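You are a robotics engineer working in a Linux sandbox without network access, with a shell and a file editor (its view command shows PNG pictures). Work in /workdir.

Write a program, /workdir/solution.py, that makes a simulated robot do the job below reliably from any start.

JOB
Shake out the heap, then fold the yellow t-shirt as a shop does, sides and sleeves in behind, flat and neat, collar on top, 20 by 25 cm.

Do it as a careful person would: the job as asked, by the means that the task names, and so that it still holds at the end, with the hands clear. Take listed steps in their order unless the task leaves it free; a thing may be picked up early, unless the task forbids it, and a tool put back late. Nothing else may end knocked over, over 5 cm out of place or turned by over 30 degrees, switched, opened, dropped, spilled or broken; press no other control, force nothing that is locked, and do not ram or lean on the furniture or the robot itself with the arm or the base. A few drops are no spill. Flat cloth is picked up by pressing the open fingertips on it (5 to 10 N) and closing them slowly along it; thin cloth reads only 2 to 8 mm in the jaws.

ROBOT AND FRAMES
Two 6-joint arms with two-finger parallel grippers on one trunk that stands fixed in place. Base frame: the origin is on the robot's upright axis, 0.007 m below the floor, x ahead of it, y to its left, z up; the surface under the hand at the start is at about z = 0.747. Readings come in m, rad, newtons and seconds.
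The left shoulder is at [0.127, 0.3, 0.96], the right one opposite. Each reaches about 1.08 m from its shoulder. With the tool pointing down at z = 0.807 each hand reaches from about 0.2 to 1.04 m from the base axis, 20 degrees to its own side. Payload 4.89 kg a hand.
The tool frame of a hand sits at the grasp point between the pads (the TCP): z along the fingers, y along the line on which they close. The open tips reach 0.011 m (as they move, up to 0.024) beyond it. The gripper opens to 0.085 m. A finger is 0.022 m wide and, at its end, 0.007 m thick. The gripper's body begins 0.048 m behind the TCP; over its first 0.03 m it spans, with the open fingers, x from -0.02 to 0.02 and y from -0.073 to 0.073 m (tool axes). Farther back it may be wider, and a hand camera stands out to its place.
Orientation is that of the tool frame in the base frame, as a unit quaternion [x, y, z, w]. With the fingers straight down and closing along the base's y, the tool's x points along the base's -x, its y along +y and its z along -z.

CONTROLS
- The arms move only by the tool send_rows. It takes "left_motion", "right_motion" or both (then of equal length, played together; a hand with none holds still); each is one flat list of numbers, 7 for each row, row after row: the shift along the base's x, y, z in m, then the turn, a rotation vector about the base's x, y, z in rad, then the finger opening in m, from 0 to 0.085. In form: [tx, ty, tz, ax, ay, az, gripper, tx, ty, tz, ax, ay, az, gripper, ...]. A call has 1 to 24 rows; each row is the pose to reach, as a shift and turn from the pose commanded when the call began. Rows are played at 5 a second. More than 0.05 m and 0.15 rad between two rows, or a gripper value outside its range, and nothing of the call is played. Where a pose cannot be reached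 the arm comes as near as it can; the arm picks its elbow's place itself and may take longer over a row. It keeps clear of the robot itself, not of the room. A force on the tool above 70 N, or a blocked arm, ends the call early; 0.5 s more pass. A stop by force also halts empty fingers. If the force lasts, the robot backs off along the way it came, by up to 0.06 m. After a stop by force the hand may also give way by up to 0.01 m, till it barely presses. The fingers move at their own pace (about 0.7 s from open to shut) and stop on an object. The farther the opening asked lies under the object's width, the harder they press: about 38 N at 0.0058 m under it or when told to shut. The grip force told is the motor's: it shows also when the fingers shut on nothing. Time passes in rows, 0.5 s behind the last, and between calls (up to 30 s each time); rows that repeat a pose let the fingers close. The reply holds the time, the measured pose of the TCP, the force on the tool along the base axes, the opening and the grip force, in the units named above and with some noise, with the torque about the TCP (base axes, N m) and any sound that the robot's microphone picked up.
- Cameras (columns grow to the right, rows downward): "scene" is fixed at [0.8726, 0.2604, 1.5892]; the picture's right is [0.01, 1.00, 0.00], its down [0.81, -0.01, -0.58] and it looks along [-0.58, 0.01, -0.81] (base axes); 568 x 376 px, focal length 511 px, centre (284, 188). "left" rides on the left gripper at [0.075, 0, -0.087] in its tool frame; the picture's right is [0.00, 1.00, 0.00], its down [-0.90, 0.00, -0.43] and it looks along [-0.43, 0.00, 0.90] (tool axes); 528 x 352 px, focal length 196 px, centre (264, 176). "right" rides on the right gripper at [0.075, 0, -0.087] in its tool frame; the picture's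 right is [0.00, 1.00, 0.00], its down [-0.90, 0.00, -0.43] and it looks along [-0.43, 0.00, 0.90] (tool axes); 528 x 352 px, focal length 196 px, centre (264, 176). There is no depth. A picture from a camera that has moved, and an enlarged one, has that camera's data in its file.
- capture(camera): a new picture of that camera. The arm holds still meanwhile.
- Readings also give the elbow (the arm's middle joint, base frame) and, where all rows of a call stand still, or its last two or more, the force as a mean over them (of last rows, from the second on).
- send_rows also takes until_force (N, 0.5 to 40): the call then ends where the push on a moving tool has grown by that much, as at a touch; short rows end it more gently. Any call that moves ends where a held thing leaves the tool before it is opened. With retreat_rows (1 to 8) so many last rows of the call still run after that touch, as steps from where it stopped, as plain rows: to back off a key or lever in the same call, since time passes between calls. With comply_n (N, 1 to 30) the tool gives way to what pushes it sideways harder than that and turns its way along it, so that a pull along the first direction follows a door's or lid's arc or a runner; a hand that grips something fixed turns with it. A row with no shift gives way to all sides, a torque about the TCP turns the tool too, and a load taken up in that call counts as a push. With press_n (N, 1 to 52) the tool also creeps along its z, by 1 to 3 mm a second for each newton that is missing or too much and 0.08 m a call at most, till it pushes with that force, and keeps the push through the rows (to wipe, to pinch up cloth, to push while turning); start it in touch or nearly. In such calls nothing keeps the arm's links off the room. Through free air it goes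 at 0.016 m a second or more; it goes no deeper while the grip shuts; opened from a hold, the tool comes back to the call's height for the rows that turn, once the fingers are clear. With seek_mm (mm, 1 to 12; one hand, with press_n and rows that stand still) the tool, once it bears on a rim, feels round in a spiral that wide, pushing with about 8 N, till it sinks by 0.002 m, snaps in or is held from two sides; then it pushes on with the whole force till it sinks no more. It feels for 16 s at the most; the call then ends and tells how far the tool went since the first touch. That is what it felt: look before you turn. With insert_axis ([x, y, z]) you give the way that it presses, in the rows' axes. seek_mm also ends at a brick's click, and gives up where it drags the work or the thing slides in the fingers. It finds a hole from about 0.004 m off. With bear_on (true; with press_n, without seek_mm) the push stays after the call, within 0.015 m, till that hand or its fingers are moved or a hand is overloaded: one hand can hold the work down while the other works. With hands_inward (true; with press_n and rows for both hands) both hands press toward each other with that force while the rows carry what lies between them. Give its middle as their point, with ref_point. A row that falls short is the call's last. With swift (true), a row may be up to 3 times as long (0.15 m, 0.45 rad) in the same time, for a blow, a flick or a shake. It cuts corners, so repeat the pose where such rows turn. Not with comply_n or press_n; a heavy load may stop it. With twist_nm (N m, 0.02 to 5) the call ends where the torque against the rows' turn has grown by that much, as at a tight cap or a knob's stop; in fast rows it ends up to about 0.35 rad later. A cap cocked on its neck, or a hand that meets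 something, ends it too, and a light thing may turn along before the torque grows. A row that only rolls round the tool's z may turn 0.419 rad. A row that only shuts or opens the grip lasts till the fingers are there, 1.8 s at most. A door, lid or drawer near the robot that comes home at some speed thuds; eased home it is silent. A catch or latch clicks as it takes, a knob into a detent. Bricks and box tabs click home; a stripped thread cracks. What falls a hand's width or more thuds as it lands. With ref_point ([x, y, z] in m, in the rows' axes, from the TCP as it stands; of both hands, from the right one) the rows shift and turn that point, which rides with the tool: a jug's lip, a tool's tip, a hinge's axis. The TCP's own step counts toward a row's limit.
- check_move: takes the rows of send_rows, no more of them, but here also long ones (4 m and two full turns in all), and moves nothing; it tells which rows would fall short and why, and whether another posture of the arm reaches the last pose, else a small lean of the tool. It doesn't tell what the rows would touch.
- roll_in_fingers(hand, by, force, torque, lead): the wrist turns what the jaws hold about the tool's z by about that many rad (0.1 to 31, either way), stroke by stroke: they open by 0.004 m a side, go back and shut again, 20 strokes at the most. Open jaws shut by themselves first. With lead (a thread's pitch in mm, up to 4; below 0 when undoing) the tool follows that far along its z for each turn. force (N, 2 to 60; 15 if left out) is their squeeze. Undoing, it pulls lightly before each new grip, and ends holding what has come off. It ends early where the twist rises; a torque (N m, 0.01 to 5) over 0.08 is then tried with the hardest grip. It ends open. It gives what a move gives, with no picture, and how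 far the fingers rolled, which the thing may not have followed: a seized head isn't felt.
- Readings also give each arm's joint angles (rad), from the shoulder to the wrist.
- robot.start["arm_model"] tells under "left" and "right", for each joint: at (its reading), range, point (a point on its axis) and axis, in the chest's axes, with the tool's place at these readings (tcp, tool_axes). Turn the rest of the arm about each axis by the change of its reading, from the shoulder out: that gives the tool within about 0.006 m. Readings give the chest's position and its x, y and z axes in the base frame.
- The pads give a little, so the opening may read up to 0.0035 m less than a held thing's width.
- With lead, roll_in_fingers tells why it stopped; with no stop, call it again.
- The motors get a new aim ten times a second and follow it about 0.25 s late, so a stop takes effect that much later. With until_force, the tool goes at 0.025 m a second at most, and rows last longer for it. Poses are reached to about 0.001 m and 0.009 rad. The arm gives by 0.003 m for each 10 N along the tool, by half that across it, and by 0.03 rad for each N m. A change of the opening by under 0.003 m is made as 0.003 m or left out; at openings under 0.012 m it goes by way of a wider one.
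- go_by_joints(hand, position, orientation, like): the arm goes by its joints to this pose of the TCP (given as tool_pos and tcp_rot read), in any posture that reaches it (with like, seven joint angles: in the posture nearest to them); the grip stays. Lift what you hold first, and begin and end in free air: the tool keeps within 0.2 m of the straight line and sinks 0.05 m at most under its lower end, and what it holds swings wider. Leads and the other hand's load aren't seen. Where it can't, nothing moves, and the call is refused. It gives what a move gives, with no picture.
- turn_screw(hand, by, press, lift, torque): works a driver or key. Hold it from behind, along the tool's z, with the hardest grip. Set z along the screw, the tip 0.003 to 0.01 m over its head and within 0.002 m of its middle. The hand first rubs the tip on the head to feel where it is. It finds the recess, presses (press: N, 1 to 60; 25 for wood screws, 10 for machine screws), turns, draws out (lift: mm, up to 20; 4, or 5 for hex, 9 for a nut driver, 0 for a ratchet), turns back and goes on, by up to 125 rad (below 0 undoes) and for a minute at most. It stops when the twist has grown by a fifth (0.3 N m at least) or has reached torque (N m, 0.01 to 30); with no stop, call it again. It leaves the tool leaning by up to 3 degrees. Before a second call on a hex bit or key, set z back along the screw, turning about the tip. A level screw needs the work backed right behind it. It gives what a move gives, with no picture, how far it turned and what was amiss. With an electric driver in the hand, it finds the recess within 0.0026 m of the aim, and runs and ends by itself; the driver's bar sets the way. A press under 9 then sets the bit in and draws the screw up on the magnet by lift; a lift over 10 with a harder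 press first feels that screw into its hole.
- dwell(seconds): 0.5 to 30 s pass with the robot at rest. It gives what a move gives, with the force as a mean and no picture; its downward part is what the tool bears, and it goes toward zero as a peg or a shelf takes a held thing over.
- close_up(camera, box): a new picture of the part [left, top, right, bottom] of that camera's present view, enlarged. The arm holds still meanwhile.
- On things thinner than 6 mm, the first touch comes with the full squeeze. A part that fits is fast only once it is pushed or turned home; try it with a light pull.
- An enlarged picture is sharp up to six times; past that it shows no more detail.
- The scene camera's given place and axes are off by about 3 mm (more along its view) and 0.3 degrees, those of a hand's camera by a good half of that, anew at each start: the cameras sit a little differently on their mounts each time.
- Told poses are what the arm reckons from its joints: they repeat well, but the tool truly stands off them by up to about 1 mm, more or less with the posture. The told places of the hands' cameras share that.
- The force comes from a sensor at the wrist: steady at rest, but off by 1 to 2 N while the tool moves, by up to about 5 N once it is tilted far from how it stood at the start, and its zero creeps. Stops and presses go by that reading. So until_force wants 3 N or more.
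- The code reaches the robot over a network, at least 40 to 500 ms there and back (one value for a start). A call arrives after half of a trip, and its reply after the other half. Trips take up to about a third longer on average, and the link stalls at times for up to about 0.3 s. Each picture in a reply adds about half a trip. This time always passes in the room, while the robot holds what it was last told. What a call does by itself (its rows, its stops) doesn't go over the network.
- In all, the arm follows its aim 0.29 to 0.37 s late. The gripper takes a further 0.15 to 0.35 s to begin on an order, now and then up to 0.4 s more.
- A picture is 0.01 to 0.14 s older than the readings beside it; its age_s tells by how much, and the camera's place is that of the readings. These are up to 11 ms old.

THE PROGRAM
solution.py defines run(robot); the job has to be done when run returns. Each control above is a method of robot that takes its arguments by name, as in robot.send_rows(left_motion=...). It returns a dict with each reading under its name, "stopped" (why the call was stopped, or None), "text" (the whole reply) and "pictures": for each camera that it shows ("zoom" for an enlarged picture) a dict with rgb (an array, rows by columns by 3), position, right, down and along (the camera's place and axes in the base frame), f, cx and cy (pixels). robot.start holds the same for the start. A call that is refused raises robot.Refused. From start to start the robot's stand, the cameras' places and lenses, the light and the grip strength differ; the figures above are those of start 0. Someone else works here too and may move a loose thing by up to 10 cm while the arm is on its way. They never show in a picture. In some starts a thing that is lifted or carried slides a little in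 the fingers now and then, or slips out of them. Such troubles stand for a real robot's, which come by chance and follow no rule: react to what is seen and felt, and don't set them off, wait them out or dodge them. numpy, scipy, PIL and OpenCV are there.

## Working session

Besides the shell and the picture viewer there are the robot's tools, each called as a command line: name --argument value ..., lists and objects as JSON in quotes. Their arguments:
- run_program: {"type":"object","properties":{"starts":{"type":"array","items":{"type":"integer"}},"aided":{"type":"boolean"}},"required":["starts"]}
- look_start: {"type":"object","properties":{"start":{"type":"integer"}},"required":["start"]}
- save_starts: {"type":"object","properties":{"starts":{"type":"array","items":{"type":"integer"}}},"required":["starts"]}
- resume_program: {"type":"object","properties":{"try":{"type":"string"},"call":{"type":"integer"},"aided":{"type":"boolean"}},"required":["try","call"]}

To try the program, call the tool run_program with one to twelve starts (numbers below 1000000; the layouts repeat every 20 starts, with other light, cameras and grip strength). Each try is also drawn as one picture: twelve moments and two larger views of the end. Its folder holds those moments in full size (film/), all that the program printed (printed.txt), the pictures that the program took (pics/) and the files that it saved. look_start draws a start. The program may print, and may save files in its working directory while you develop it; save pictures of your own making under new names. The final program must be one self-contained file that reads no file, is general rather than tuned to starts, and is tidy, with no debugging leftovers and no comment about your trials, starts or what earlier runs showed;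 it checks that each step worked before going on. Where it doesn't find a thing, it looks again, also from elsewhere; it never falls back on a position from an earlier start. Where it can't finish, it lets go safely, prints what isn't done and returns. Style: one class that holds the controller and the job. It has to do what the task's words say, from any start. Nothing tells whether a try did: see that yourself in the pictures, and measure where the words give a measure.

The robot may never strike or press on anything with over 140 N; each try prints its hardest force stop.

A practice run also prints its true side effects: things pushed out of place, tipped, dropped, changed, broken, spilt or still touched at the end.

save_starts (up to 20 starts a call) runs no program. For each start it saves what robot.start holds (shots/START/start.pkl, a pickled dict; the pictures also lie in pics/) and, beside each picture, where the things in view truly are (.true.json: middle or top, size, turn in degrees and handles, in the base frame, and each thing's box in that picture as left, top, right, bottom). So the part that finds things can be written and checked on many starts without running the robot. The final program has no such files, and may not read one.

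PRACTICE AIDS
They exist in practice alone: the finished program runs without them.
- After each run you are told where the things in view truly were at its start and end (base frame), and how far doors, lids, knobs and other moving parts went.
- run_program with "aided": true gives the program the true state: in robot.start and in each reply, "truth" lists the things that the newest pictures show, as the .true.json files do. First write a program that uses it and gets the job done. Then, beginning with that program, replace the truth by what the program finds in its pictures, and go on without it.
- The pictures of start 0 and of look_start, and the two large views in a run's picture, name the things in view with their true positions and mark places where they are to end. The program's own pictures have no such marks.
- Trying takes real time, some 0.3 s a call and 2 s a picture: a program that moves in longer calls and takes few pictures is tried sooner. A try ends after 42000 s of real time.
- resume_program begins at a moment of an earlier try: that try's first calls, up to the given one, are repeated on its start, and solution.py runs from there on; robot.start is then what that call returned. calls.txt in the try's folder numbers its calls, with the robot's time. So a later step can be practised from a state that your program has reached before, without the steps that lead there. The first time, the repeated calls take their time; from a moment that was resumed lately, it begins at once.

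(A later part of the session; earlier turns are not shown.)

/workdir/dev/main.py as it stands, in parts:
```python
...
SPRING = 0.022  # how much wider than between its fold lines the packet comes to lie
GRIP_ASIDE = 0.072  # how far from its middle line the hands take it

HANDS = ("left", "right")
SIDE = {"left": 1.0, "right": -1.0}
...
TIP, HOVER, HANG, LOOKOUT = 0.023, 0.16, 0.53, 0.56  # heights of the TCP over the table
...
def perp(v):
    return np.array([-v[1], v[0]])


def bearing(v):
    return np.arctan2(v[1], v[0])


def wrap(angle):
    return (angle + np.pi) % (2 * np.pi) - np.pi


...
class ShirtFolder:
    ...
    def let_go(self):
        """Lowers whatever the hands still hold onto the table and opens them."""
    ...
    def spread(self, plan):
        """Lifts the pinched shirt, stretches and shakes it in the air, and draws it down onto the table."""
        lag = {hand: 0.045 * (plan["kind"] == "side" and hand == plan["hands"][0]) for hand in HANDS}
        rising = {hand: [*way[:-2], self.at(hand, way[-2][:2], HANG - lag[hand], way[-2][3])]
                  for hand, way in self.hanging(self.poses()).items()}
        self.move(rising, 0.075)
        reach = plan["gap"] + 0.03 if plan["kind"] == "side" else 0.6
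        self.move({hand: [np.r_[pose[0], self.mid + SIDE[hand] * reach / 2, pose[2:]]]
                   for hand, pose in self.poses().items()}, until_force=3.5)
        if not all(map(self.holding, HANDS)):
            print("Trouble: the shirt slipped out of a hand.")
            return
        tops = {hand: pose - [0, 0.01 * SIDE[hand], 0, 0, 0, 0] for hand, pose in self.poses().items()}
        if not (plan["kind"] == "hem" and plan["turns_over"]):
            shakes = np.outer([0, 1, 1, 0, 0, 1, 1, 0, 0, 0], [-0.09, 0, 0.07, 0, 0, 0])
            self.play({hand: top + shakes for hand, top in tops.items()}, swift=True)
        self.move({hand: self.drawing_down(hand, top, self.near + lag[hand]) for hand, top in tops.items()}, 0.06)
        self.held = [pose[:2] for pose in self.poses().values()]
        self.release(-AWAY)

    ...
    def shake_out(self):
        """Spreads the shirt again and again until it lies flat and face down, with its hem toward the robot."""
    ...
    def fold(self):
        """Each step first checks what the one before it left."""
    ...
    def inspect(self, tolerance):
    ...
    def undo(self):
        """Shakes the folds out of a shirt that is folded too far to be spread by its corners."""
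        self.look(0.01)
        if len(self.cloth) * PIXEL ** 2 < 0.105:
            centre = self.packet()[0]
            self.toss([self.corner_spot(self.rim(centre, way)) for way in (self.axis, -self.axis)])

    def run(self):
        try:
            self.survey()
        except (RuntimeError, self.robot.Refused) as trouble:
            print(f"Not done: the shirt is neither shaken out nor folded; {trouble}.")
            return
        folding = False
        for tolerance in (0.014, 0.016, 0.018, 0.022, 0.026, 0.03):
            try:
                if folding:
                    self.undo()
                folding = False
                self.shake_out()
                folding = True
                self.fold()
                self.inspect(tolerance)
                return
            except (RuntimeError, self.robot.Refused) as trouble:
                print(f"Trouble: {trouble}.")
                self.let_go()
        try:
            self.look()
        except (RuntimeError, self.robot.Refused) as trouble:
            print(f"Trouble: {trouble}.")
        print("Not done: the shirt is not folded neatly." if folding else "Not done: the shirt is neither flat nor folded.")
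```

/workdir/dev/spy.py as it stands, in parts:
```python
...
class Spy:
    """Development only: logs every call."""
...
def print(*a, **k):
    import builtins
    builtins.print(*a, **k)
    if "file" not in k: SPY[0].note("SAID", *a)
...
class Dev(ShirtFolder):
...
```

```bash
cd /workdir && cat dev/build.sh dev/final.sh; echo ---; cat dev/exp.py; echo ---; cat dev/spy.py; ls dev; ls
```

```text
cd /workdir; cat dev/main.py dev/spy.py dev/exp.py > solution.py
cd /workdir; cat dev/main.py dev/tail.py > solution.py
---

CAP = 290
class Exp(Dev):
    def fit(s):
        lie, off = super().fit(); return lie, 1.0
def run(robot):
    k = Exp(Spy(robot))
    try:
        k.run()
    except TimeoutError:
        print("CAP")
---

import os, time, json, pickle, re
class Spy:
    """Development only: logs every call."""
    def __init__(self, robot):
        self.r = robot; self.start = robot.start; self.Refused = robot.Refused; self.t0 = time.time(); self.n = 0
        self.f = open("log.txt", "w"); self.truth = None; self.cpu = time.process_time()
        m = re.search(r"start(\d+)", os.getcwd()); self.number = int(m.group(1)) if m else 0
    def note(self, *a):
        print(*[np.round(x, 3).tolist() if isinstance(x, (np.ndarray, float)) else x for x in a], file=self.f, flush=True)
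    def __getattr__(self, name):
        fn = getattr(self.r, name)
        def call(**kw):
            cpu = time.process_time() - self.cpu
            try: r = fn(**kw)
            except self.Refused as e:
                self.note("REFUSED", name, e); raise
            self.last = r; self.n += 1; self.cpu = time.process_time()
            opts = {k: (len(v) // 7 if k.endswith("motion") else v) for k, v in kw.items()}
            s = f"#{self.n} real {time.time()-self.t0:.0f} cpu {cpu:.1f} sim {r.get('time_s')} {name} {opts}"
            if "left_tool_pos" in r and name not in ("capture", "close_up", "check_move"):
                for h in ("left", "right"):
                    if h + "_motion" in kw or name != "send_rows":
                        s += f" | {h[0]} {r[h+'_tool_pos']} F{r[h+'_ft_force']} o{r[h+'_opening']} g{r[h+'_finger_force']}"
            for line in r.get("text", "").split("\n"):
                if line and not re.match(r"(time_s|left_|right_|chest|stops so far|taken|every row|[0-9.]+ times|(left|right) joints allow)", line): s += "\n      ! " + line[:250]
            for t in r.get("truth") or []:
                if "shirt" in t["name"] and t != self.truth and name in ("capture", "close_up"):
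                    self.truth = t; s += "\n      truth " + json.dumps({k: v for k, v in t.items() if k not in ("name", "box", "corners")})
            print(s, file=self.f, flush=True)
            return r
        return call


def print(*a, **k):
    import builtins
    builtins.print(*a, **k)
    if "file" not in k: SPY[0].note("SAID", *a)
SPY = [None]

class Dev(ShirtFolder):
    def __init__(s, robot):
        super().__init__(robot); s.note = robot.note; s.lie = None; s.looks = 0; SPY[0] = robot
    def dump(s, name, **kw):
        pickle.dump(dict(turn=s.turn.as_rotvec(), origin=s.origin, truth=s.robot.truth, level=s.level, near=s.near, mid=s.mid, held=s.held, axis=s.axis,
                         state={k: v for k, v in s.state.items() if k != "pictures"}, **kw), open(name + ".pkl", "wb"))
    def show(s, tag, marks=()):
        rgb = np.ascontiguousarray(s.sample(s.view, s.view["rgb"], from_cell(np.dstack(np.indices(MAP_SHAPE)[::-1])), s.level)[0])
        if s.lie is None: cv2.polylines(rgb, [to_cell(s.outline).round().astype("i4")], True, (0, 255, 0), 1)
        else: cv2.polylines(rgb, [to_cell(s.from_pattern(s.lie, along_outline(PATTERN, 200))).round().astype("i4")], True, (255, 0, 255), 1)
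        for m, c in zip(marks, ((255, 0, 0), (0, 160, 0))):
            if m[2] < 0.1: cv2.circle(rgb, tuple(int(round(v)) for v in to_cell(m[:2])), 4, c, -1)
        t = s.robot.truth
        if t:
            for k, c in zip("HHSSN", t["own_corners"] + [t["neck"]]):
                cv2.putText(rgb, k, tuple(int(v) for v in to_cell(s.to_table(c)[:2]) + [-4, 4]), 0, 0.4, (0, 0, 255), 1)
        cv2.putText(rgb, f"{s.robot.number} {tag} #{s.robot.n}" + (f" open {t['lies_open']}" if t else ""), (5, 422), 0, 0.6, (255, 255, 255), 2)
        name = f"v{s.robot.n:03d}_{tag}"; cv2.imwrite(name + ".png", rgb[..., ::-1]); s.dump(name, pics=s.pics)
    def zoom(s, xy, size, tag, camera="left"):
        pic = s.view if camera == "left" else s.robot.start["pictures"]["scene"]; p = s.to_base([*xy, s.level])
        u, v = s.project(pic, p); half = size * pic["f"] / np.linalg.norm(p - pic["position"])
        box = [max(u - 1.5 * half, 0), max(v - half, 0), min(u + 1.5 * half, 2 * pic["cx"] - 1), min(v + half, 2 * pic["cy"] - 1)]
        if box[3] - box[1] < 20 or box[2] - box[0] < 20: return
        s.robot.close_up(camera=camera, box=[int(b) for b in box]); s.keep(tag)
    def keep(s, tag, **kw):
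        pic = s.robot.last["pictures"]["zoom"]; name = f"z{s.robot.n:03d}_{tag}"; s.dump(name, pic=pic, **kw); cv2.imwrite(name + ".png", pic["rgb"][..., ::-1])
    def find_shirt(s, pics):
        s.pics = pics; s.lie = None; ok = super().find_shirt(pics); t = s.robot.truth
        s.note("LOOK", ok and len(s.cloth) * PIXEL ** 2, t and (t["lies_open"], round(1000 * (t.get("top_z", 0) - s.origin[2])))); return ok
    def survey(s):
        super().survey(); s.note("TABLE", np.degrees(s.turn.as_rotvec()[2]), s.turn.inv().apply(s.origin), "near", s.near, "mid", s.mid)
    def fit(s):
        lie, off = super().fit(); s.lie = lie
        s.note("BODY", off, [round(float((s.tips(o)[0] - lie[:2]) @ o - HEM[0]), 3) for o in (perp(s.axis), -perp(s.axis))]); return lie, off
    def neckline(s, top):
        v = super().neckline(top); s.keep("neck", top=top, up=s.axis); up = None
        if s.robot.truth:
            c = np.array(s.robot.truth["own_corners"])[:, :2]; up = bool(perp(c[2] - c[0]) @ (c[3] - c[1]) > 0)
        s.note("NECK", float(v), up); return v
    def drift(s, hand, place):
        r = super().drift(hand, place); s.note("drift", hand, r[0], float(r[1])); return r
    def packet(s):
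        r = super().packet(); s.note("PACKET", *r[1:]); return r
    def straight_edge(s, inward):
        r = super().straight_edge(inward); w = r[0] - 0.12 * s.axis; s.note("EDGE", float(r[2]), float((s.rim(w, r[1]) - w) @ r[1])); return r
    def pinch(s, plan, *a, **k):
        import inspect
        names = [f.function for f in inspect.stack(0)[1:5]]
        tag = plan.get("kind") or {"toss": "toss", "smooth": "foldsmooth", "fold_left_side": "fold0", "fold_right_side": "fold1", "fold_hem_up": "fold2", "turn_over": "fold3"}[next(n for n in names if n not in ("carry", "fold_side", "pinch"))]
        if s.state["time_s"] > CAP and not tag.startswith("fold"):
            s.show("end"); raise TimeoutError
        s.note("TRY", tag, plan.get("turns_over", ""), "room", float(s.rooms(plan["ways"]).min()))
        s.note("  at", {h: plan["ways"][h][1].round(3).tolist() for h in plan["hands"]})
        s.show(tag, [plan["ways"][h][1] for h in HANDS])
        if tag in ("fold2", "fold3"): s.zoom(s.cloth.mean(0), 0.28 if tag == "fold2" else 0.18, tag)
        ok = super().pinch(plan, *a, **k)
        s.note("pinched" if ok else "MISSED", {h: (round(float(s.pose(h)[2]), 4), s.state[h + "_opening"]) for h in plan["hands"]}); return ok
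    def pat(s):
        s.show("fold4"); s.zoom(s.cloth.mean(0), 0.18, "fold4"); return super().pat()
    def inspect(s, tolerance):
        s.show("fold5"); s.zoom(s.cloth.mean(0), 0.18, "fold5")
        super().inspect(tolerance)
bank.pkl
bank.py
base.py
build.sh
core.py
dbg.py
e1.py
e2.py
e3.py
e4.py
e5.py
exp.py
final.sh
job.py
job_008.py
kin.py
lib.py
load.txt
m_left0.png
m_left1.png
m_right0.png
m_right1.png
m_scene0.png
m_scene1.png
main.py
main_011.py
main_012.py
main_013.py
main_015.py
mock.py
mont.py
o.png
o2.png
old_solution.py
ortho0.py
see.py
seq.py
spy.py
sum.sh
t_all.py
t_body.py
t_check.py
t_check2.py
t_end.py
t_fit.py
t_flat.py
t_folds.py
t_hem.py
t_lean.py
t_marg.py
t_mid.py
t_neck.py
t_neck2.py
t_open.py
t_pair.py
t_pol.py
t_q.py
t_shape.py
t_strip.py
t_table.py
t_wall.py
tail.py
dev
pics
runs
shots
solution.py
start0
```

```bash
cd /workdir && sed -n 305,620p dev/main.py; cat dev/tail.py
```

```text
        places = from_cell(np.dstack(np.indices(MAP_SHAPE)[::-1]))
        rgb, seen = self.sample(pic, pic["rgb"], places, self.level)
        rows, cols = np.indices(pic["rgb"].shape[:2])
        down, aside = (rows - pic["cy"]) / pic["f"], np.abs(cols - pic["cx"]) / pic["f"]
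        free = ((down < 0.09) | (aside < 0.28) & (down < 0.42)).astype("u1")
        seen &= self.sample(pic, free, places, self.level)[0] > 0
        rgb = cv2.GaussianBlur(rgb.astype("f4"), (0, 0), 0.8) + 4
        tint = np.log((rgb[..., 0] + rgb[..., 1]) / (2 * rgb[..., 2]))
        top = tint[10:390, 15:-15][(seen & (rgb.min(-1) > 30))[10:390, 15:-15]]
        table = np.median(top[top < np.percentile(top, 20) + 0.2]) if top.size else 0.0
        return np.where(seen, tint - table, np.nan)

    def find_shirt(self, pics):
        """Sets the shirt's mask, its cells, its outline and the distance from that. Tells whether it is in view."""
        mask = (np.nan_to_num(np.fmin.reduce([self.tint(pic) for pic in pics])) > YELLOW).astype("u1")
        mask[:4] = 0
        mask = cv2.morphologyEx(mask, cv2.MORPH_OPEN, cv2.getStructuringElement(cv2.MORPH_ELLIPSE, (7, 7)))
        labels = ndimage.label(mask)[0]
        sizes = np.bincount(labels.ravel(), minlength=2)[1:]
        if sizes.max() * PIXEL ** 2 < 0.008:
            return False
        self.view, self.mask = pics[0], ndimage.binary_fill_holes(labels == 1 + np.argmax(sizes))
        contours = cv2.findContours(self.mask.astype("u1"), cv2.RETR_EXTERNAL, cv2.CHAIN_APPROX_NONE)[0]
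        self.outline = from_cell(max(contours, key=len)[:, 0])
        self.cloth = from_cell(np.argwhere(self.mask)[:, ::-1])
        self.field = signed_distance(self.mask)
        return True

    def outside_shirt(self, xy):
        return lookup(self.field, to_cell(xy))

    def survey(self):
        """Finds the table and the heap, feels the table's height, and chooses the place to work at."""
        for x, y, z in ((0.36, 0.17, 0.615), (0.30, 0.26, 0.66), (0.48, 0.12, 0.66)):
            lookouts = {hand: self.to_table([x, y * SIDE[hand], 0])[:2] for hand in HANDS}
            self.travel({hand: self.at(hand, xy, z) for hand, xy in lookouts.items()}, OPEN)
            pics = [self.capture(hand) for hand in HANDS]
            if self.find_table(pics) and self.find_shirt(pics):
                break
        else:
            raise RuntimeError("the table with the shirt on it was not found")
        self.feel_table()
        self.find_table(pics)
        self.mid = np.clip(0.6 * self.to_table([0.6, 0, 0])[1], -0.15, 0.06)
        self.near = np.clip(0.42 - self.to_base([0, self.mid, 0])[0], 0.065, 0.16)

    def feel_table(self):
        places = np.array(list(product((0.2, 0.25, 0.3, 0.35), np.arange(-0.39, -0.05, 0.03))))
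        place = places[np.argmax(np.minimum(self.outside_shirt(places), 0.15) + 0.1 * places[:, 1])]
        self.grip["right"] = 0.035
        self.move({"right": [self.at("right", place, 0.25), self.at("right", place, 0.07)]})
        if not self.move({"right": [self.at("right", place, -0.02)]}, until_force=4.0):
            raise RuntimeError("the table's top was not felt")
        self.origin[2] += self.pose("right")[2] - TIP

    def look(self, level=0.003):
        """Looks at the shirt, whose edge is about this high, with both hands from above."""
        self.level = level
        for ahead, aside in ((0.14, 0.15), (0.3, 0.25), (0.05, 0.2)):
            self.travel({hand: self.at(hand, (self.near + ahead, self.mid + aside * SIDE[hand]), LOOKOUT)
                         for hand in HANDS}, OPEN)
            if self.find_shirt([self.capture(hand) for hand in HANDS]):
                return
        raise RuntimeError("the shirt is not to be seen on the table")

    def drift(self, hand, place):
        """How far the cloth round a place lies from where it was last seen, and what share of it looks different."""
        tint = self.tint(self.capture(hand))
        col, row = np.round(to_cell(place)).astype(int) + 100
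        now = np.pad(np.nan_to_num(np.sign(tint - YELLOW)), 100)[row - 40:row + 41, col - 40:col + 41]
        was = 2.0 * np.pad(self.mask, 100)[row - 60:row + 61, col - 60:col + 61] - 1
        alike = cv2.matchTemplate(was.astype("f4"), now.astype("f4"), cv2.TM_CCORR) / max(np.abs(now).sum(), 1)
        best = np.unravel_index(np.argmax(alike - 0.002 * np.hypot(*(np.indices(alike.shape) - 20))), alike.shape)
        return (np.array(best) - 20) * PIXEL, (1 - alike[best]) / 2

    def neckline(self, top):
        """How clearly the arc of the front neckline shows below the top of the collar, from 0 to 1."""
        u, v = np.meshgrid(np.arange(-80, 80) / 1000, np.arange(35, -115, -1) / 1000)
        places = top + u[..., None] * perp(self.axis) + v[..., None] * self.axis
        centre = self.to_base([*(top - 0.04 * self.axis), self.level])
        col, row = self.project(self.view, centre)
        half = 0.09 * self.view["f"] / np.linalg.norm(centre - self.view["position"])
        height, width = self.view["rgb"].shape[:2]
        box = np.clip([col - 1.5 * half, row - half, col + 1.5 * half, row + half], 0, [width - 1, height - 1] * 2)
        pic = self.robot.close_up(camera="left", box=box.astype(int).tolist())["pictures"]["zoom"]
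        rgb, seen = self.sample(pic, cv2.GaussianBlur(pic["rgb"].astype("f4"), (0, 0), 1.0), places, self.level)
        light = np.log(rgb[..., :2].mean(-1) + 4)
        tint = cv2.blur(light - np.log(rgb[..., 2] + 4), (3, 3))
        cloth = (tint > 0.55 * np.median(tint[90:120, 50:110])) | ~seen & (v < -0.03)
        cloth = cv2.morphologyEx(cloth.astype("u1"), cv2.MORPH_CLOSE, np.ones((5, 5), "u1"))
        deep = (cv2.distanceTransform(cloth, cv2.DIST_L2, 5) > 25) & ndimage.binary_erosion(seen, iterations=6)
        down, right = np.gradient(cv2.GaussianBlur(light, (0, 0), 1.2))
        best = 0.0
        for radius, slant in product((20, 30, 45, 70), (-0.25, 0, 0.25)):
            edges = []
            for angle in slant + np.arange(-23, 24, 2) / radius:
                darker = np.clip(-25 * (right * np.sin(angle) + down * np.cos(angle)), -1, 1) * deep
                offset = radius * np.array([np.cos(slant) - np.cos(angle), np.sin(slant) - np.sin(angle)])
                edges.append(np.roll(darker, np.round(offset).astype(int), (0, 1)))
            thirds = ndimage.maximum_filter1d(np.reshape(edges, (3, -1, *deep.shape)).mean(1), 3, axis=1)
            best = max(best, (thirds.min(0) + thirds.mean(0))[55:125, 50:110].max() / 2)
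        return best

    # ---- the shape of what is seen

    def share(self):
        """How much of the flat shirt's area the cloth covers."""
        return len(self.cloth) * PIXEL ** 2 / AREA

    def sharpness(self, tips):
        """0 on a straight edge, 0.5 at a square corner."""
        tree = KDTree(self.cloth)
        return 1 - sum(tree.query_ball_point(tips, r, return_length=True) * (PIXEL / r) ** 2 for r in (0.04, 0.08)) / np.pi

    def inward(self, tip):
        return unit(self.cloth[np.linalg.norm(self.cloth - tip, axis=1) < 0.05].mean(0) - tip)

    def corners(self):
        """The corners of the outline, each with its sharpness, the sharpest first."""
        tips = self.outline[::2]
        found = []
        for tip, sharp in sorted(zip(tips, self.sharpness(tips)), key=lambda corner: -corner[1]):
            if sharp > 0.1 and all(np.linalg.norm(tip - other) > 0.06 for other, _ in found) or not found:
                found.append((tip, sharp))
        return found

    def rim(self, point, way, half=0.003):
        """Where a strip through a point leaves the cloth, going the given way."""
        cloth = self.cloth - point
        return point + way * (cloth[np.abs(cloth @ perp(way)) < half] @ way).max(initial=0.0)

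    def tips(self, outward):
        """The end of the sleeve and the corner of the hem on one side of the open shirt."""
        out, up = self.outline @ outward, self.outline @ self.axis - (self.outline @ self.axis).max()
        sleeve = np.argmax(np.where((up > -0.18) & (up < -0.07), out + 0.3 * up, -np.inf))
        return self.outline[[sleeve, np.argmax(np.where(up < -0.3, out - up, -np.inf))]]

    def straight_edge(self, inward):
        """The long edge that faces against this way: a point on it, its own way inward, and how crooked it is."""
        along, depth = self.outline @ perp(inward), self.outline @ inward
        marks = np.linspace(along.min() + 0.06, along.max() - 0.06, 20)
        edge = np.array([depth[np.abs(along - mark) < 0.01].min() for mark in marks])
        slope, offset = np.polyfit(marks, edge, 1)
        middle = marks.mean() * perp(inward) + edge.mean() * inward
        return middle, unit(inward - slope * perp(inward)), np.abs(edge - slope * marks - offset).max()

    def packet(self):
        """Centre, length and width of the least rectangle round the cloth, and how full it is. Updates the axis."""
        angle = np.radians(cv2.minAreaRect(self.outline.astype("f4"))[2])
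        self.axis = max((turned(AWAY, angle + k * np.pi / 2) for k in range(4)), key=lambda way: way @ self.axis)
        axes = np.array([self.axis, perp(self.axis)])
        low, high = np.percentile(self.cloth @ axes.T, [0.05, 99.95], axis=0)
        length, width = high - low
        return (low + high) / 2 @ axes, length, width, len(self.cloth) * PIXEL ** 2 / (length * width)

    def outside_pattern(self, uv):
        return lookup(self.sheet, (uv - MIDDLE) / PIXEL + 250)

    @staticmethod
    def to_pattern(lie, xy):
        return turned(xy - np.stack(lie[:2], -1), -lie[2]) + MIDDLE

    @staticmethod
    def from_pattern(lie, uv):
        return turned(uv - MIDDLE, lie[2]) + np.stack(lie[:2], -1)

    def misfit(self, lie, count=110):
        """How far the outline is from that of the pattern lying so, and how far the pattern sticks out of it."""
        edge, rim = along_outline(self.outline, count), along_outline(PATTERN, count)
        out = np.maximum(self.outside_shirt(self.from_pattern(lie, rim)), 0)
        sleeves = np.abs(rim[:, 0]) > 0.18
        return np.concatenate([self.outside_pattern(self.to_pattern(lie, edge)), np.where(sleeves, 0.5, 1.0) * out], -1)

    def body_misfit(self, lie):
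        """How far sides, hem and shoulders are from those of the pattern lying so."""
        uv = self.to_pattern(lie, along_outline(self.outline, 240))
        u, v = np.abs(uv[:, 0]), uv[:, 1]
        sides, hem, top = (v < -0.23) & (v > -0.41), (v < -0.3) & (u < 0.145), (v > -0.15) & (u < 0.13)
        return np.r_[(u - HEM[0]) * sides, 0.45 * (HEM[1] - v) * hem, 0.65 * self.outside_pattern(uv) * top]

    @staticmethod
    def refine(errors, seed):
        return seed - 1 + least_squares(lambda step: errors(seed - 1 + step), np.ones(3), loss="soft_l1", f_scale=0.004,
                                        diff_step=1e-3, max_nfev=25).x

    def fit(self):
        """The lie of the pattern that best explains the outline, and how far its body is off. Updates the axis."""
        places = from_cell(np.argwhere(self.field[::10, ::10] < 0.01)[:, ::-1] * 10)
        angles = np.arange(0, 2 * np.pi, 0.1)
        grid = np.column_stack([np.repeat(places, len(angles), 0), np.tile(angles, len(places))])
        rough = np.abs(self.misfit(grid.T[:, :, None], 30)).mean(1)
        lies = []
        for _ in range(2):
            seed = grid[np.argmin(rough)]
            rough[np.abs(wrap(grid[:, 2] - seed[2])) < 0.5] = np.inf
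            lies.append(self.refine(self.misfit, seed))
        lie = self.refine(self.body_misfit, min(lies, key=lambda lie: np.abs(self.misfit(lie)).mean()))
        self.axis = turned(perp(AWAY), lie[2])
        return lie, np.sort(np.abs(self.body_misfit(lie)))[-3]

    def sleeve_is_out(self, lie, outward):
        return (self.tips(outward)[0] - lie[:2]) @ outward > HEM[0] + 0.02

    # ---- pinching

    def aside(self, hand):
        return self.at(hand, (self.near + 0.16, self.mid + 0.34 * SIDE[hand]), 0.40)

    def plans(self, spots, course, turnable=False):
        """Each way to give the spots a hand and a turn of the wrist that leaves the arms room for the whole course."""
        for hands, flips in product(permutations(HANDS, len(spots)), product((0, np.pi), repeat=len(spots))):
            start, closing = {}, {}
            for hand, (xy, inward), flip in zip(hands, spots, flips):
                lean = self.at(hand, xy, TIP)[4:]
                if turnable and np.linalg.norm(lean) > 0.06:
                    inward = unit(lean) * np.copysign(1, lean @ inward)
                start[hand], closing[hand] = np.r_[xy, TIP, wrap(bearing(inward) - np.pi / 2 + flip), lean], inward
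            uneven = max(abs(perp(closing[h]) @ start[h][4:]) + 0.43 * np.linalg.norm(start[h][4:]) for h in hands)
            if uneven > 0.25:
                continue
            ways = {h: [self.at(h, start[h][:2], HOVER, start[h][3]), start[h], *way] for h, way in course(start).items()}
            ways = {hand: ways.get(hand) or [self.aside(hand)] * len(ways[hands[0]]) for hand in HANDS}
            room = self.rooms(ways).min()
            if room > 0:
                merit = min(room, 0.05) - 0.15 * uneven - 0.002 * sum(abs(pose[3]) for pose in start.values())
                yield dict(merit=merit, hands=hands, closing=closing, ways=ways)

    def choose(self, plans):
        """The best of the plans that the robot can carry out from where it stands, or None."""
        for plan in sorted(plans, key=lambda plan: -plan["merit"]):
            for route in self.routes({hand: way[0] for hand, way in plan["ways"].items()}):
                if self.clear({hand: route[hand] + way[1:] for hand, way in plan["ways"].items()}):
                    return plan
        return None

    def approach(self, plan, opening):
        self.travel({hand: way[0] for hand, way in plan["ways"].items()}, opening)

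    def pinch(self, plan, width, thick, slack=0.015):
        """Presses the open fingers on the cloth and gathers it. Tells whether each hand got some."""
        self.approach(plan, width)
        start = {hand: plan["ways"][hand][1] for hand in plan["hands"]}
        drifts = {hand: self.drift(hand, pose[:2]) for hand, pose in start.items()}
        moved = any(np.linalg.norm(shift) > slack or changed > 0.15 for shift, changed in drifts.values())
        self.looked_again = moved and not self.looked_again
        if self.looked_again:
            return False
        self.move({hand: [self.at(hand, pose[:2] + np.clip(drifts[hand][0], -slack, slack), TIP + thick, pose[3])]
                   for hand, pose in start.items()})
        shut = np.r_[np.zeros(2 + int(thick / 0.004)), 0.3, 0.6, 1.0]
        motions = self.motions({hand: self.pose(hand) + np.outer(shut * width / 2, np.r_[inward, 0, 0, 0, 0])
                                for hand, inward in plan["closing"].items()})
        for hand in start:
            motions[hand + "_motion"][6::7] = ((1 - shut) * width).tolist()
            self.grip[hand] = 0.0
        self.state = self.robot.send_rows(**motions, press_n=7.0)
        if any(self.state[hand + "_opening"] > 0.012 for hand in start):
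            self.state = self.robot.dwell(seconds=0.5)
        return all(map(self.holding, start))

    def holding(self, hand):
        return 0.0008 < self.state[hand + "_opening"] < 0.02

    def release(self, onward):
        """Opens the shut hands and slides them off the cloth."""
        poses = self.poses([hand for hand in HANDS if self.grip[hand] == 0])
        self.grip.update({hand: 0.03 for hand in poses})
        ways = {hand: [self.shifted(hand, pose, on * onward, up) for on, up in ((0.025, 0.002), (0.05, 0.06))]
                for hand, pose in poses.items()}
        self.play({hand: [poses[hand], *rows] for hand, rows in self.cut(ways, 0.031, 0.13).items()})

    def let_go(self):
        """Lowers whatever the hands still hold onto the table and opens them."""
        poses = self.poses([hand for hand in HANDS if self.grip[hand] == 0])
        if not poses:
            return
        x, z = np.min(list(poses.values()), axis=0)[[0, 2]]
        back = np.clip(x - self.near - 0.1, 0, z) * AWAY
        try:
            if z > 0.08 and any(map(self.holding, poses)):
                self.move({hand: [self.at(hand, pose[:2] - back, pose[2] - z + 0.07, pose[3])]
                           for hand, pose in poses.items()})
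        except (RuntimeError, self.robot.Refused) as trouble:
            print(f"The shirt could not be lowered all the way: {trouble}.")
        self.grip.update({hand: 0.04 for hand in poses})
        self.state = self.robot.send_rows(**self.motions({hand: [self.pose(hand)] for hand in poses}))

    # ---- shaking out

    def corner_spot(self, tip):
        inward = self.inward(tip)
        return tip + 0.018 * inward, inward

    def edge_spots(self, a, b):
        """The spots at both ends of an edge, gathered across it."""
        inwards = self.inward(a), self.inward(b)
        across = perp(unit(b - a))
        across *= np.copysign(1, across @ sum(inwards))
        return [(tip + 0.017 * inward + 0.005 * across, across) for tip, inward in zip((a, b), inwards)]

    def hanging(self, start):
        """The course from the table to where the shirt hangs across in front of the robot, and on to its last pose."""
        left, right = start["left"][:2], start["right"][:2]
        chord, centre, goal = left - right, (left + right) / 2, np.array([self.near + 0.52, self.mid])
        swing, span = wrap(np.pi / 2 - bearing(chord)), max(np.linalg.norm(chord) - 0.02, 0.14)
        ways = {hand: [self.at(hand, centre + k * (goal - centre) + SIDE[hand] * span / 2 * turned(unit(chord), k * swing),
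                               z, start[hand][3] + k * swing)
                       for k, z in ((0.0, 0.10), (0.3, 0.30), (0.65, 0.45), (1.0, HANG))] for hand in HANDS}
        return {hand: [*way, self.at(hand, (self.near, self.mid + SIDE[hand] * max(span, 0.3) / 2), TIP, way[-1][3])]
                for hand, way in ways.items()}

    def spreading_plans(self, kind, spots):
        for plan in self.plans(spots, self.hanging, turnable=True):
            left, right = (plan["ways"][hand][1][:2] for hand in HANDS)
            yield {**plan, "kind": kind, "gap": np.linalg.norm(left - right),
                   "turns_over": perp(right - left) @ (self.cloth.mean(0) - left) < 0}


def run(robot):
    ShirtFolder(robot).run()
```

```bash
cd /workdir && cat dev/mock.py; cat dev/sum.sh; cat dev/t_q.py; cat dev/t_folds.py; ls runs | tail -30
```

```text
"""Offline stand-in for the robot: row limits, reach, room; the cloth is an ideal sheet."""
import pickle, sys, os, json, numpy as np, cv2, importlib.util
from scipy.spatial.transform import Rotation as Rot
TAB={0:(4.25,.268,.18),1:(4.25,.288,.172),2:(-7.25,.42,.112),4:(-11,.328,-.074),5:(-9.75,.328,-.068),6:(-8.75,.364,-.04),7:(9.5,.284,.18),10:(-9,.3,-.04),11:(0,.196,.162),12:(-1,.204,.186),13:(10.25,.316,.154),14:(-4.75,.348,.108),3:(-4,.36,.13)}
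def load():
    spec=importlib.util.spec_from_file_location('sol','/workdir/solution.py'); m=importlib.util.module_from_spec(spec); spec.loader.exec_module(m); return m
M=load(); HANDS=M.HANDS; unit,perp=M.unit,M.perp
g=np.stack(np.meshgrid(np.arange(-.27,.27,.004),np.arange(-.47,.01,.004)),-1).reshape(-1,2)
G=np.array([p for p in g if cv2.pointPolygonTest(M.PATTERN.astype('f4'),tuple(map(float,p)),True)>0.001])
G=np.vstack([[(-.172,-.465),(.172,-.465),(.262,-.107),(-.262,-.107),(0,0)],G])
def refl(P,p,n):
    d=(P-p)@n; return P-2*np.maximum(d,0)[:,None]*n
class Mock:
    class Refused(Exception): pass
    def __init__(s,n,seed=0):
        s.start=pickle.load(open(f'/workdir/shots/{n}/start.pkl','rb')); s.st={k:v for k,v in s.start.items() if k not in('pictures',)}
        y,near,c=TAB[n]; s.k=M.ShirtFolder(s); s.k.turn=Rot.from_euler('z',y,degrees=True); s.k.origin=s.k.turn.apply([near,c,0.742])
        s.n=0; s.warn=[]; s.mins=dict(room=9,stretch=0); s.rng=np.random.default_rng(n+100*seed); s.held={}; s.awake=0
        P=G.copy()
        for i in range(3): P=refl(P,P.mean(0),unit(s.rng.normal(size=2)))
        s.P=P-P.mean(0)+(.3,0); s.track=[]
    def reply(s,**kw):
        B=s.k.to_base(np.c_[s.P[:5],np.zeros(5)]).round(3).tolist()
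        return {**s.st,'text':'','pictures':{},'stopped':None,'truth':[dict(name='shirt',own_corners=B[:4],neck=B[4],lies_open=0)],**kw}
    def audit(s):
        s.k.state=s.st; poses={h:s.k.pose(h) for h in HANDS}
        for h in HANDS:
            J,st=s.k.arm(h,poses[h]); s.mins['stretch']=max(s.mins['stretch'],st)
            if st>0.812: s.warn.append((s.n,h,'reach',round(st,3)))
            if st<0.15: s.warn.append((s.n,h,'folded',round(st,3)))
            b=s.k.balls(h,poses[h])[:-1]
            if (b[:,2]-b[:,3]).min()<0.005: s.warn.append((s.n,h,'low',round((b[:,2]-b[:,3]).min(),3)))
        r=s.k.room(poses); s.mins['room']=min(s.mins['room'],r)
        if r<0.0: s.warn.append((s.n,'room',round(r,3)))
        return poses
    def release(s,poses):
        H=list(s.held); top=max(t[H[0]][2] for t in s.track); end={h:poses[h][:2] for h in H}; way=unit(np.mean([end[h]-s.track[-4][h][:2] for h in H],0))
        if top>0.4 and len(H)==2:
            a,b=(G[s.held[h][0]] for h in H); n=perp(unit(b-a)); n*=-np.sign(((G-a)@n).mean()); P=refl(G,a+0.03*n,n)
            e=unit(end[H[1]]-end[H[0]]); m=perp(e)*np.sign(perp(e)@way)
            s.P=(end[H[0]]+end[H[1]])/2+np.outer((P-(a+b)/2)@unit(b-a),e)+np.outer((P-a)@n,m)
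        elif top>0.4:
            a=G[s.held[H[0]][0]]; d=G-a; u=unit(d.mean(0)); s.P=end[H[0]]-np.outer(np.linalg.norm(d,axis=1),way)+np.outer(0.4*d@perp(u),perp(way))
        else:
            st={h:s.held[h][1] for h in H}; mv=np.mean([end[h]-st[h] for h in H],0); c=np.mean(list(st.values()),0)
            if top<0.05: pass
            elif top>0.2 and np.ptp(s.P,axis=0).max()<0.33:
                s.P=s.P-2*((s.P-c)@way)[:,None]*way+mv
            else: s.P=refl(s.P,c+mv/2-0.008*way,-way)
        s.held={}; s.track=[]
    def send_rows(s,left_motion=None,right_motion=None,swift=False,until_force=None,press_n=None,**kw):
        s.n+=1; R_={h:np.array(m).reshape(-1,7) for h,m in (('left',left_motion),('right',right_motion)) if m is not None}
        n=len(next(iter(R_.values()))); assert 1<=n<=24 and all(len(m)==n for m in R_.values())
        k=3 if swift else 1; P={h:(np.array(s.st[h+'_tool_pos']),Rot.from_quat(s.st[h+'_tcp_rot'])) for h in R_}; stopped=None
        for h,m in R_.items():
            mm=np.vstack([np.zeros(7),m]); R=Rot.from_rotvec(mm[:,3:6])
            assert np.linalg.norm(np.diff(mm[:,:3],axis=0),axis=1).max()<=0.05*k,('step',s.n,np.linalg.norm(np.diff(mm[:,:3],axis=0),axis=1))
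            assert (R[1:]*R[:-1].inv()).magnitude().max()<=0.15*k,('turn',s.n,(R[1:]*R[:-1].inv()).magnitude())
            assert m[:,6].min()>=0 and m[:,6].max()<=0.085
        was=bool(s.held)
        for i in range(n):
            for h,m in R_.items():
                p=P[h][0]+m[i,:3]
                if p[2]<0.742+0.023:
                    if until_force: stopped='touch'
                    elif p[2]<0.742+0.018: s.warn.append((s.n,h,'ram',round(p[2],3)))
                    p[2]=0.742+0.023
                s.st[h+'_tool_pos']=p.tolist(); s.st[h+'_tcp_rot']=(Rot.from_rotvec(m[i,3:6])*P[h][1]).as_quat().tolist(); s.st[h+'_opening']=max(m[i,6],0.004)
            poses=s.audit()
            for h,m in R_.items():
                if press_n and m[i,6]==0 and h not in s.held:
                    d=np.linalg.norm(s.P-s.k.to_table(P[h][0])[:2],axis=1)
                    if d.min()>0.01: s.st[h+'_opening']=0.0; s.warn.append((s.n,h,'miss',round(d.min(),3)))
                    else: s.held[h]=(np.argmin(d+0.002*s.rng.random(len(d))),poses[h][:2],np.linalg.norm(m[i,:3]))
            if s.held:
                s.track.append(poses)
                if any(m[i,6]>0.01 for h,m in R_.items() if h in s.held):
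                    if len(s.track)>4: s.release(poses)
                    s.held={}; s.track=[]
            if until_force and len(s.held)==2 and np.linalg.norm(poses['left'][:2]-poses['right'][:2])>np.linalg.norm(G[s.held['left'][0]]-G[s.held['right'][0]]): stopped='taut'
            if stopped: break
        dt=0.2*(i+1)*(9 if until_force else 1)+0.8+(0.8 if press_n else 0); s.st['time_s']=round(s.st['time_s']+dt,1); s.awake+=dt*(was or bool(s.held))
        return s.reply(stopped=stopped)
    def check_move(s,left_motion=None,right_motion=None):
        s.n+=1; R_={h:np.array(m).reshape(-1,7) for h,m in (('left',left_motion),('right',right_motion)) if m is not None}
        s.k.state=s.st; ways={}
        for h,m in R_.items():
            mm=np.vstack([np.zeros(7),m]); R=Rot.from_rotvec(mm[:,3:6])
            s.mins['len']=max(s.mins.get('len',0),np.linalg.norm(np.diff(mm[:,:3],axis=0),axis=1).sum())
            s.mins['turn']=max(s.mins.get('turn',0),(R[1:]*R[:-1].inv()).magnitude().sum())
        return s.reply(text='every row is in reach')
    def dwell(s,seconds): s.n+=1; return s.reply()
    def picture(s,camera,box=None):
        if camera=='scene': return dict(s.start['pictures']['scene'])
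        R=Rot.from_quat(s.st[camera+'_tcp_rot']); p=dict(position=np.array(s.st[camera+'_tool_pos'])+R.apply([.075,0,-.087]),right=R.apply([0,1,0]),down=R.apply([-.9024,0,-.4307]),along=R.apply([-.4307,0,.9024]),f=196.,cx=264.,cy=176.,rgb=np.zeros((352,528,3),'u1'))
        h,w=p['rgb'].shape[:2]
        if box is not None:
            z=min(w/(box[2]-box[0]),h/(box[3]-box[1])); p.update(f=p['f']*z,cx=w/2-((box[0]+box[2])/2-p['cx'])*z,cy=h/2-((box[1]+box[3])/2-p['cy'])*z)
        u,v=np.meshgrid(np.arange(w),np.arange(h)); d=p['along']+(u[...,None]-p['cx'])/p['f']*p['right']+(v[...,None]-p['cy'])/p['f']*p['down']
        t=(0.742-p['position'][2])/np.minimum(d[...,2],-1e-3); X=s.k.to_table((p['position']+t[...,None]*d).reshape(-1,3)).reshape(h,w,3)
        im=np.full((h,w,3),90,'u1'); x,y=X[...,0],X[...,1]
        im[(x>-0.005)&(x<0.805)&(abs(y)<0.68)]=(140,70,30); im[(x>0.005)&(x<0.795)&(abs(y)<0.67)]=(160,165,175)
        m=np.zeros(M.MAP_SHAPE,'u1'); c=M.to_cell(s.P).round().astype(int); m[c[:,1].clip(0,429),c[:,0].clip(0,679)]=1; m=cv2.dilate(m,np.ones((3,3),'u1'))
        c=M.to_cell(X[...,:2]).astype('f4'); im[cv2.remap(m,c[...,0],c[...,1],cv2.INTER_NEAREST)>0]=(180,135,25)
        p['rgb']=im; return p
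    def capture(s,camera): s.n+=1; return s.reply(pictures={camera:s.picture(camera)})
    def close_up(s,camera,box): s.n+=1; return s.reply(pictures={'zoom':s.picture(camera,box)})
def fake_neck(k,top):
    real(k,top); c=k.robot.r.P
    c=c[:4]
    if k.robot.r.folded(): return 1.0
    return float(perp(c[2]-c[0])@(c[3]-c[1])>0)
real=M.ShirtFolder.neckline; M.ShirtFolder.neckline=fake_neck
Mock.folded=lambda s: np.ptp(s.P,axis=0).max()<0.33
def trial(n,seed=0):
    d=f'/tmp/mock/start{n}'; os.system(f'rm -rf {d}'); os.makedirs(d,exist_ok=True); os.chdir(d); r=Mock(n,seed); M.run(r)
    seen={}
    for w in r.warn: seen[w[:-1]]=w[-1]
    print(n,'sim',r.st['time_s'],'awake',round(r.awake),'calls',r.n,{k:round(float(v),3) for k,v in r.mins.items()},[(*k,float(v)) for k,v in seen.items()][:8])
    if os.path.exists('log.txt'): print('   ',' | '.join(l.strip().replace('TRY ','')[:80] for l in open('log.txt') if l.split()[0] in('TRY','SAID','MISSED','REFUSED')))
if __name__=='__main__':
    for n in map(int,sys.argv[1:]): trial(n,int(os.environ.get('SEED',0)))
cd /workdir; for d in runs/$1; do echo -n "== ${d#runs/} "; grep -E "^(VARIANT|LOOK|TRY|MISSED|SAID|REFUSED|BODY|NECK|PACKET)" $d/log.txt | sed -E 's/TRY //; s/ room.*//; s/LOOK [0-9.]+ \(([0-9.]+), ([0-9]+)\)/[\1,\2]/; s/NECK ([0-9.]+).*/n\1/; s/BODY /b/; s/ True/~/; s/ False/=/; s/PACKET /P/; s/, /,/g' | uniq | tr '\n' ' ' | cut -c1-1300; echo; done
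from lib import *
m=sol()
for run in sorted(sum([glob.glob('/workdir/runs/'+r) for r in sys.argv[1].split(',')],[])):
    var=[l.strip() for l in open(run+'/log.txt') if l.startswith('VARIANT')]
    for f in sorted(glob.glob(run+'/v*fold[45].pkl')):
        k,d=load(f,m.ShirtFolder); k.level=d['level']; k.find_shirt(d['pics']); k.axis=d['axis']
        c,l,w,fill=k.packet(); t=d['truth']; C=k.to_table(t['corners'])[:,:2]
        A=np.array([k.axis,m.perp(k.axis)]); q=(k.cloth-c)@A.T
        ws=[np.ptp(q[np.abs(q[:,0]-v)<0.008,1]) for v in (-0.1,-0.06,-0.02,0.02,0.06,0.09)]
        n=(k.to_table(t['neck'])[:2]-c)@A.T; H=(k.to_table(t['own_corners'])[:,:2]-c)@A.T
        print(run[-7:],*var[:1],f"{w*100:.1f}x{l*100:.1f} fill {fill:.3f} top {1000*(t['top_z']-k.origin[2]):.0f} mean {1000*(t['centre'][2]-k.origin[2]):.0f} widths",np.round(np.array(ws)*1000).astype(int),'neck',np.round(n*1000).astype(int),'hem',np.round(H[:2,0]*1000).astype(int),'quad',np.round(1000*np.linalg.norm(C-np.roll(C,1,0),axis=1)).astype(int))
from lib import *
m=sol(); T=[]
runs=sorted(sum([glob.glob('/workdir/runs/'+r) for r in sys.argv[1].split(',')],[]),key=lambda f:int(re.search(r'start(\d+)',f).group(1)))
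tags=sys.argv[2].split(','); px=float(sys.argv[3]) if len(sys.argv)>3 else 0.0017
rows=[]
for run in runs:
    row=[]
    for f in sorted(sum([glob.glob(f'{run}/{t}.pkl') for t in tags],[]),key=lambda f:f.split('/')[-1][1:4]):
        k,d=load(f,m.ShirtFolder); k.level=d['level']; P=k.to_table(d['truth']['own_corners']+[d['truth']['neck']]) if d['truth'] else []
        v=sorted(g for g in glob.glob(run+'/v*.pkl') if g.split('/')[-1][1:4]<=f.split('/')[-1][1:4])[-1]
        k.find_shirt(pickle.load(open(v,'rb'))['pics']); ax=d['axis']; k.axis=ax if ax[0]>0 else -ax
        if not re.search('fold[01]|smooth',f): k.packet()
        A=np.array([k.axis,m.perp(k.axis)]); q=k.outline@A.T; c=(q.min(0)+q.max(0))/2@A
        hh,hw=(0.26,0.27) if re.search('fold0|smooth',f) else (0.26,0.2) if 'fold1' in f else (0.26,0.13) if 'fold2' in f else (0.16,0.14)
        u,w=np.meshgrid(np.arange(hw,-hw,-px),np.arange(hh,-hh,-px)); pic=d.get('pic') or d['pics'][0]
        im=np.ascontiguousarray(k.sample(pic,pic['rgb'],c+w[...,None]*A[0]+u[...,None]*A[1],k.level)[0]); im=np.clip(im*(170/np.median(im[im.shape[0]//3:-im.shape[0]//3,im.shape[1]//3:-im.shape[1]//3,0])),0,255).astype('u1')
        to=lambda p:(int((hw-(p[:2]-c)@A[1])/px),int((hh-(p[:2]-c)@A[0])/px))
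        for ch,p in zip('HHSSN',P): cv2.putText(im,ch,tuple(np.add(to(p),(-3,3))),0,0.3,(0,0,255),1)
        if re.search('fold[345]',f): cv2.rectangle(im,to(c+0.125*A[0]+0.1*A[1]),to(c-0.125*A[0]-0.1*A[1]),(0,255,0),1)
        cv2.putText(im,run.split('start')[1]+' '+f.split('/')[-1][1:-4]+(f" {d['truth']['lies_open']}" if d['truth'] else ''),(0,12),0,0.42,(255,255,255),1,cv2.LINE_AA); row.append(im)
    if row: h=max(i.shape[0] for i in row); rows.append(np.hstack([np.pad(i,((0,h-i.shape[0]),(0,2),(0,0))) for i in row]))
grid(rows,int(sys.argv[4]) if len(sys.argv)>4 else 1)
014_start76
014_start77
014_start81
014_start84
014_start94
014_start95
014_start96
014_start97
015_start60
015_start62
015_start63
015_start65
015_start66
015_start67
015_start68
015_start70
015_start71
015_start72
015_start73
015_start79
016_start23
016_start40
016_start47
016_start48
016_start49
016_start62
016_start67
016_start68
016_start73
016_start79
```

```bash
cd /workdir && cp dev/main.py dev/main_016.py && python3 - <<'EOF'
p='dev/main.py'; s=open(p).read()
def rep(a,b):
    global s
    assert s.count(a)==1,(s.count(a),a)
    s=s.replace(a,b)
rep('''                start[hand], closing[hand] = np.r_[xy, TIP, wrap(bearing(inward) - np.pi / 2 + flip), lean], inward
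''','''                start[hand] = np.r_[xy - TIP * perp(lean), TIP, wrap(bearing(inward) - np.pi / 2 + flip), lean]
                closing[hand] = inward
''')
rep('''        """Lifts the pinched shirt, stretches and shakes it in the air, and draws it down onto the table."""
''','''        """Lifts the pinched shirt, stretches and shakes it in the air, and draws it down onto the table.

        A shirt that is turned over by its hem is not shaken, which would throw the sleeves onto its upper side.
        """
''')
rep('''GRIP_ASIDE = 0.072  # how far from its middle line the hands take it
''','''GRIP_ASIDE = 0.072  # how far from its middle line the hands take it
PATIENCE = 1800  # seconds after which the job is not begun anew
''')
rep('''        folding = False
        for tolerance in (0.014, 0.016, 0.018, 0.022, 0.026, 0.03):
            try:
                if folding:
                    self.undo()
                folding = False
                self.shake_out()
                folding = True
                self.fold()
                self.inspect(tolerance)
                return
            except (RuntimeError, self.robot.Refused) as trouble:
                print(f"Trouble: {trouble}.")
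                self.let_go()
''','''        folding, tolerance = False, 0.012
        for _ in range(10):
            try:
                if folding:
                    self.undo()
                folding = False
                self.shake_out()
                folding = True
                self.fold()
                tolerance += 0.002
                self.inspect(tolerance)
                return
            except (RuntimeError, self.robot.Refused) as trouble:
                print(f"Trouble: {trouble}.")
                self.let_go()
            if self.state["time_s"] > PATIENCE:
                break
''')
open(p,'w').write(s)
open('dev/exp.py','w').write('''
CAP = 900
def run(robot):
    k = Dev(Spy(robot))
    try:
        k.run()
    except TimeoutError:
        print("CAP")
''')
EOF
sh dev/build.sh; awk 'length>122{print FILENAME": "FNR": "length}' dev/main.py; python3 -m pyflakes dev/main.py 2>&1 | head; time python3 dev/mock.py 2 7 11
```

```text
dev/main.py: 418: 123
dev/main.py: 612: 123
dev/main.py: 637: 123
dev/main.py: 753: 124
dev/main.py: 892: 124
python3.13: No module named pyflakes
Trouble: the packet measures 18.2 by 24.2 cm and fills 95% of that.
The shirt is folded to 18.6 by 24.2 cm, collar on top.
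2 sim 374.0 awake 190 calls 324 {'room': 0.024, 'stretch': 0.8, 'len': 2.118, 'turn': 4.692} []
    corners False room 0.108 | corners True room 0.108 | side True room 0.108 | hem True room 0.089 | fold0  room 0.043 | fold1  room 0.089 | fold2  room 0.024 | fold3  room 0.024 | SAID Trouble: the packet measures 18.2 by 24.2 cm and fills 95% of that. | toss  room 0.108 | corners False room 0.108 | edge True room 0.108 | hem True room 0.06 | fold0  room 0.046 | fold1  room 0.078 | fold2  room 0.024 | fold3  room 0.024 | SAID The shirt is folded to 18.6 by 24.2 cm, collar on top.
Trouble: the packet measures 18.4 by 24.6 cm and fills 92% of that.
The shirt is folded to 18.9 by 24.4 cm, collar on top.
7 sim 341.2 awake 170 calls 308 {'room': 0.024, 'stretch': 0.8, 'len': 2.15, 'turn': 4.41} []
    corners False room 0.066 | side True room 0.078 | hem True room 0.067 | fold0  room 0.087 | fold1  room 0.08 | fold2  room 0.024 | fold3  room 0.024 | SAID Trouble: the packet measures 18.4 by 24.6 cm and fills 92% of that. | toss  room 0.056 | corners False room 0.086 | edge True room 0.103 | hem True room 0.088 | fold0  room 0.089 | fold1  room 0.078 | fold2  room 0.024 | fold3  room 0.024 | SAID The shirt is folded to 18.9 by 24.4 cm, collar on top.
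Trouble: the packet measures 18.6 by 24.2 cm and fills 93% of that.
The shirt is folded to 18.6 by 24.2 cm, collar on top.
11 sim 365.2 awake 189 calls 324 {'room': 0.024, 'stretch': 0.799, 'len': 2.156, 'turn': 4.542} []
    corners False room 0.073 | corners True room 0.081 | side True room 0.096 | hem True room 0.093 | fold0  room 0.085 | fold1  room 0.074 | fold2  room 0.024 | fold3  room 0.024 | SAID Trouble: the packet measures 18.6 by 24.2 cm and fills 93% of that. | toss  room 0.081 | corners False room 0.089 | edge True room 0.09 | hem True room 0.082 | fold0  room 0.085 | fold1  room 0.074 | fold2  room 0.024 | fold3  room 0.024 | SAID The shirt is folded to 18.6 by 24.2 cm, collar on top.
real	0m29.110s
user	0m45.636s
sys	0m1.186s
```

```bash
cd /workdir && sh dev/final.sh && python3 - <<'EOF'
import ast,re
s=open('solution.py').read(); t=ast.parse(s)
names=[n.name for n in ast.walk(t) if isinstance(n,ast.FunctionDef)]+[a.asname or a.name for n in ast.walk(t) if isinstance(n,(ast.Import,ast.ImportFrom)) for a in n.names]
names+=[x.id for n in t.body if isinstance(n,ast.Assign) for tg in n.targets for x in ast.walk(tg) if isinstance(x,ast.Name)]
print('used once:',[n for n in set(names) if len(re.findall(r'\b'+n+r'\b',s))<2])
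for f in ast.walk(t):
    if isinstance(f,ast.FunctionDef):
        st={x.id for x in ast.walk(f) if isinstance(x,ast.Name) and isinstance(x.ctx,ast.Store)}|{a.arg for a in f.args.args}
        ld={x.id for x in ast.walk(f) if isinstance(x,ast.Name) and isinstance(x.ctx,ast.Load)}
        if st-ld-{'_','self'}: print(f.name,st-ld)
print(re.findall(r'truth|open\(|pickle|imwrite',s))
EOF
cp solution.py dev/final_017.py
```

```text
used once: ['__init__']
['open(', 'open(']
```

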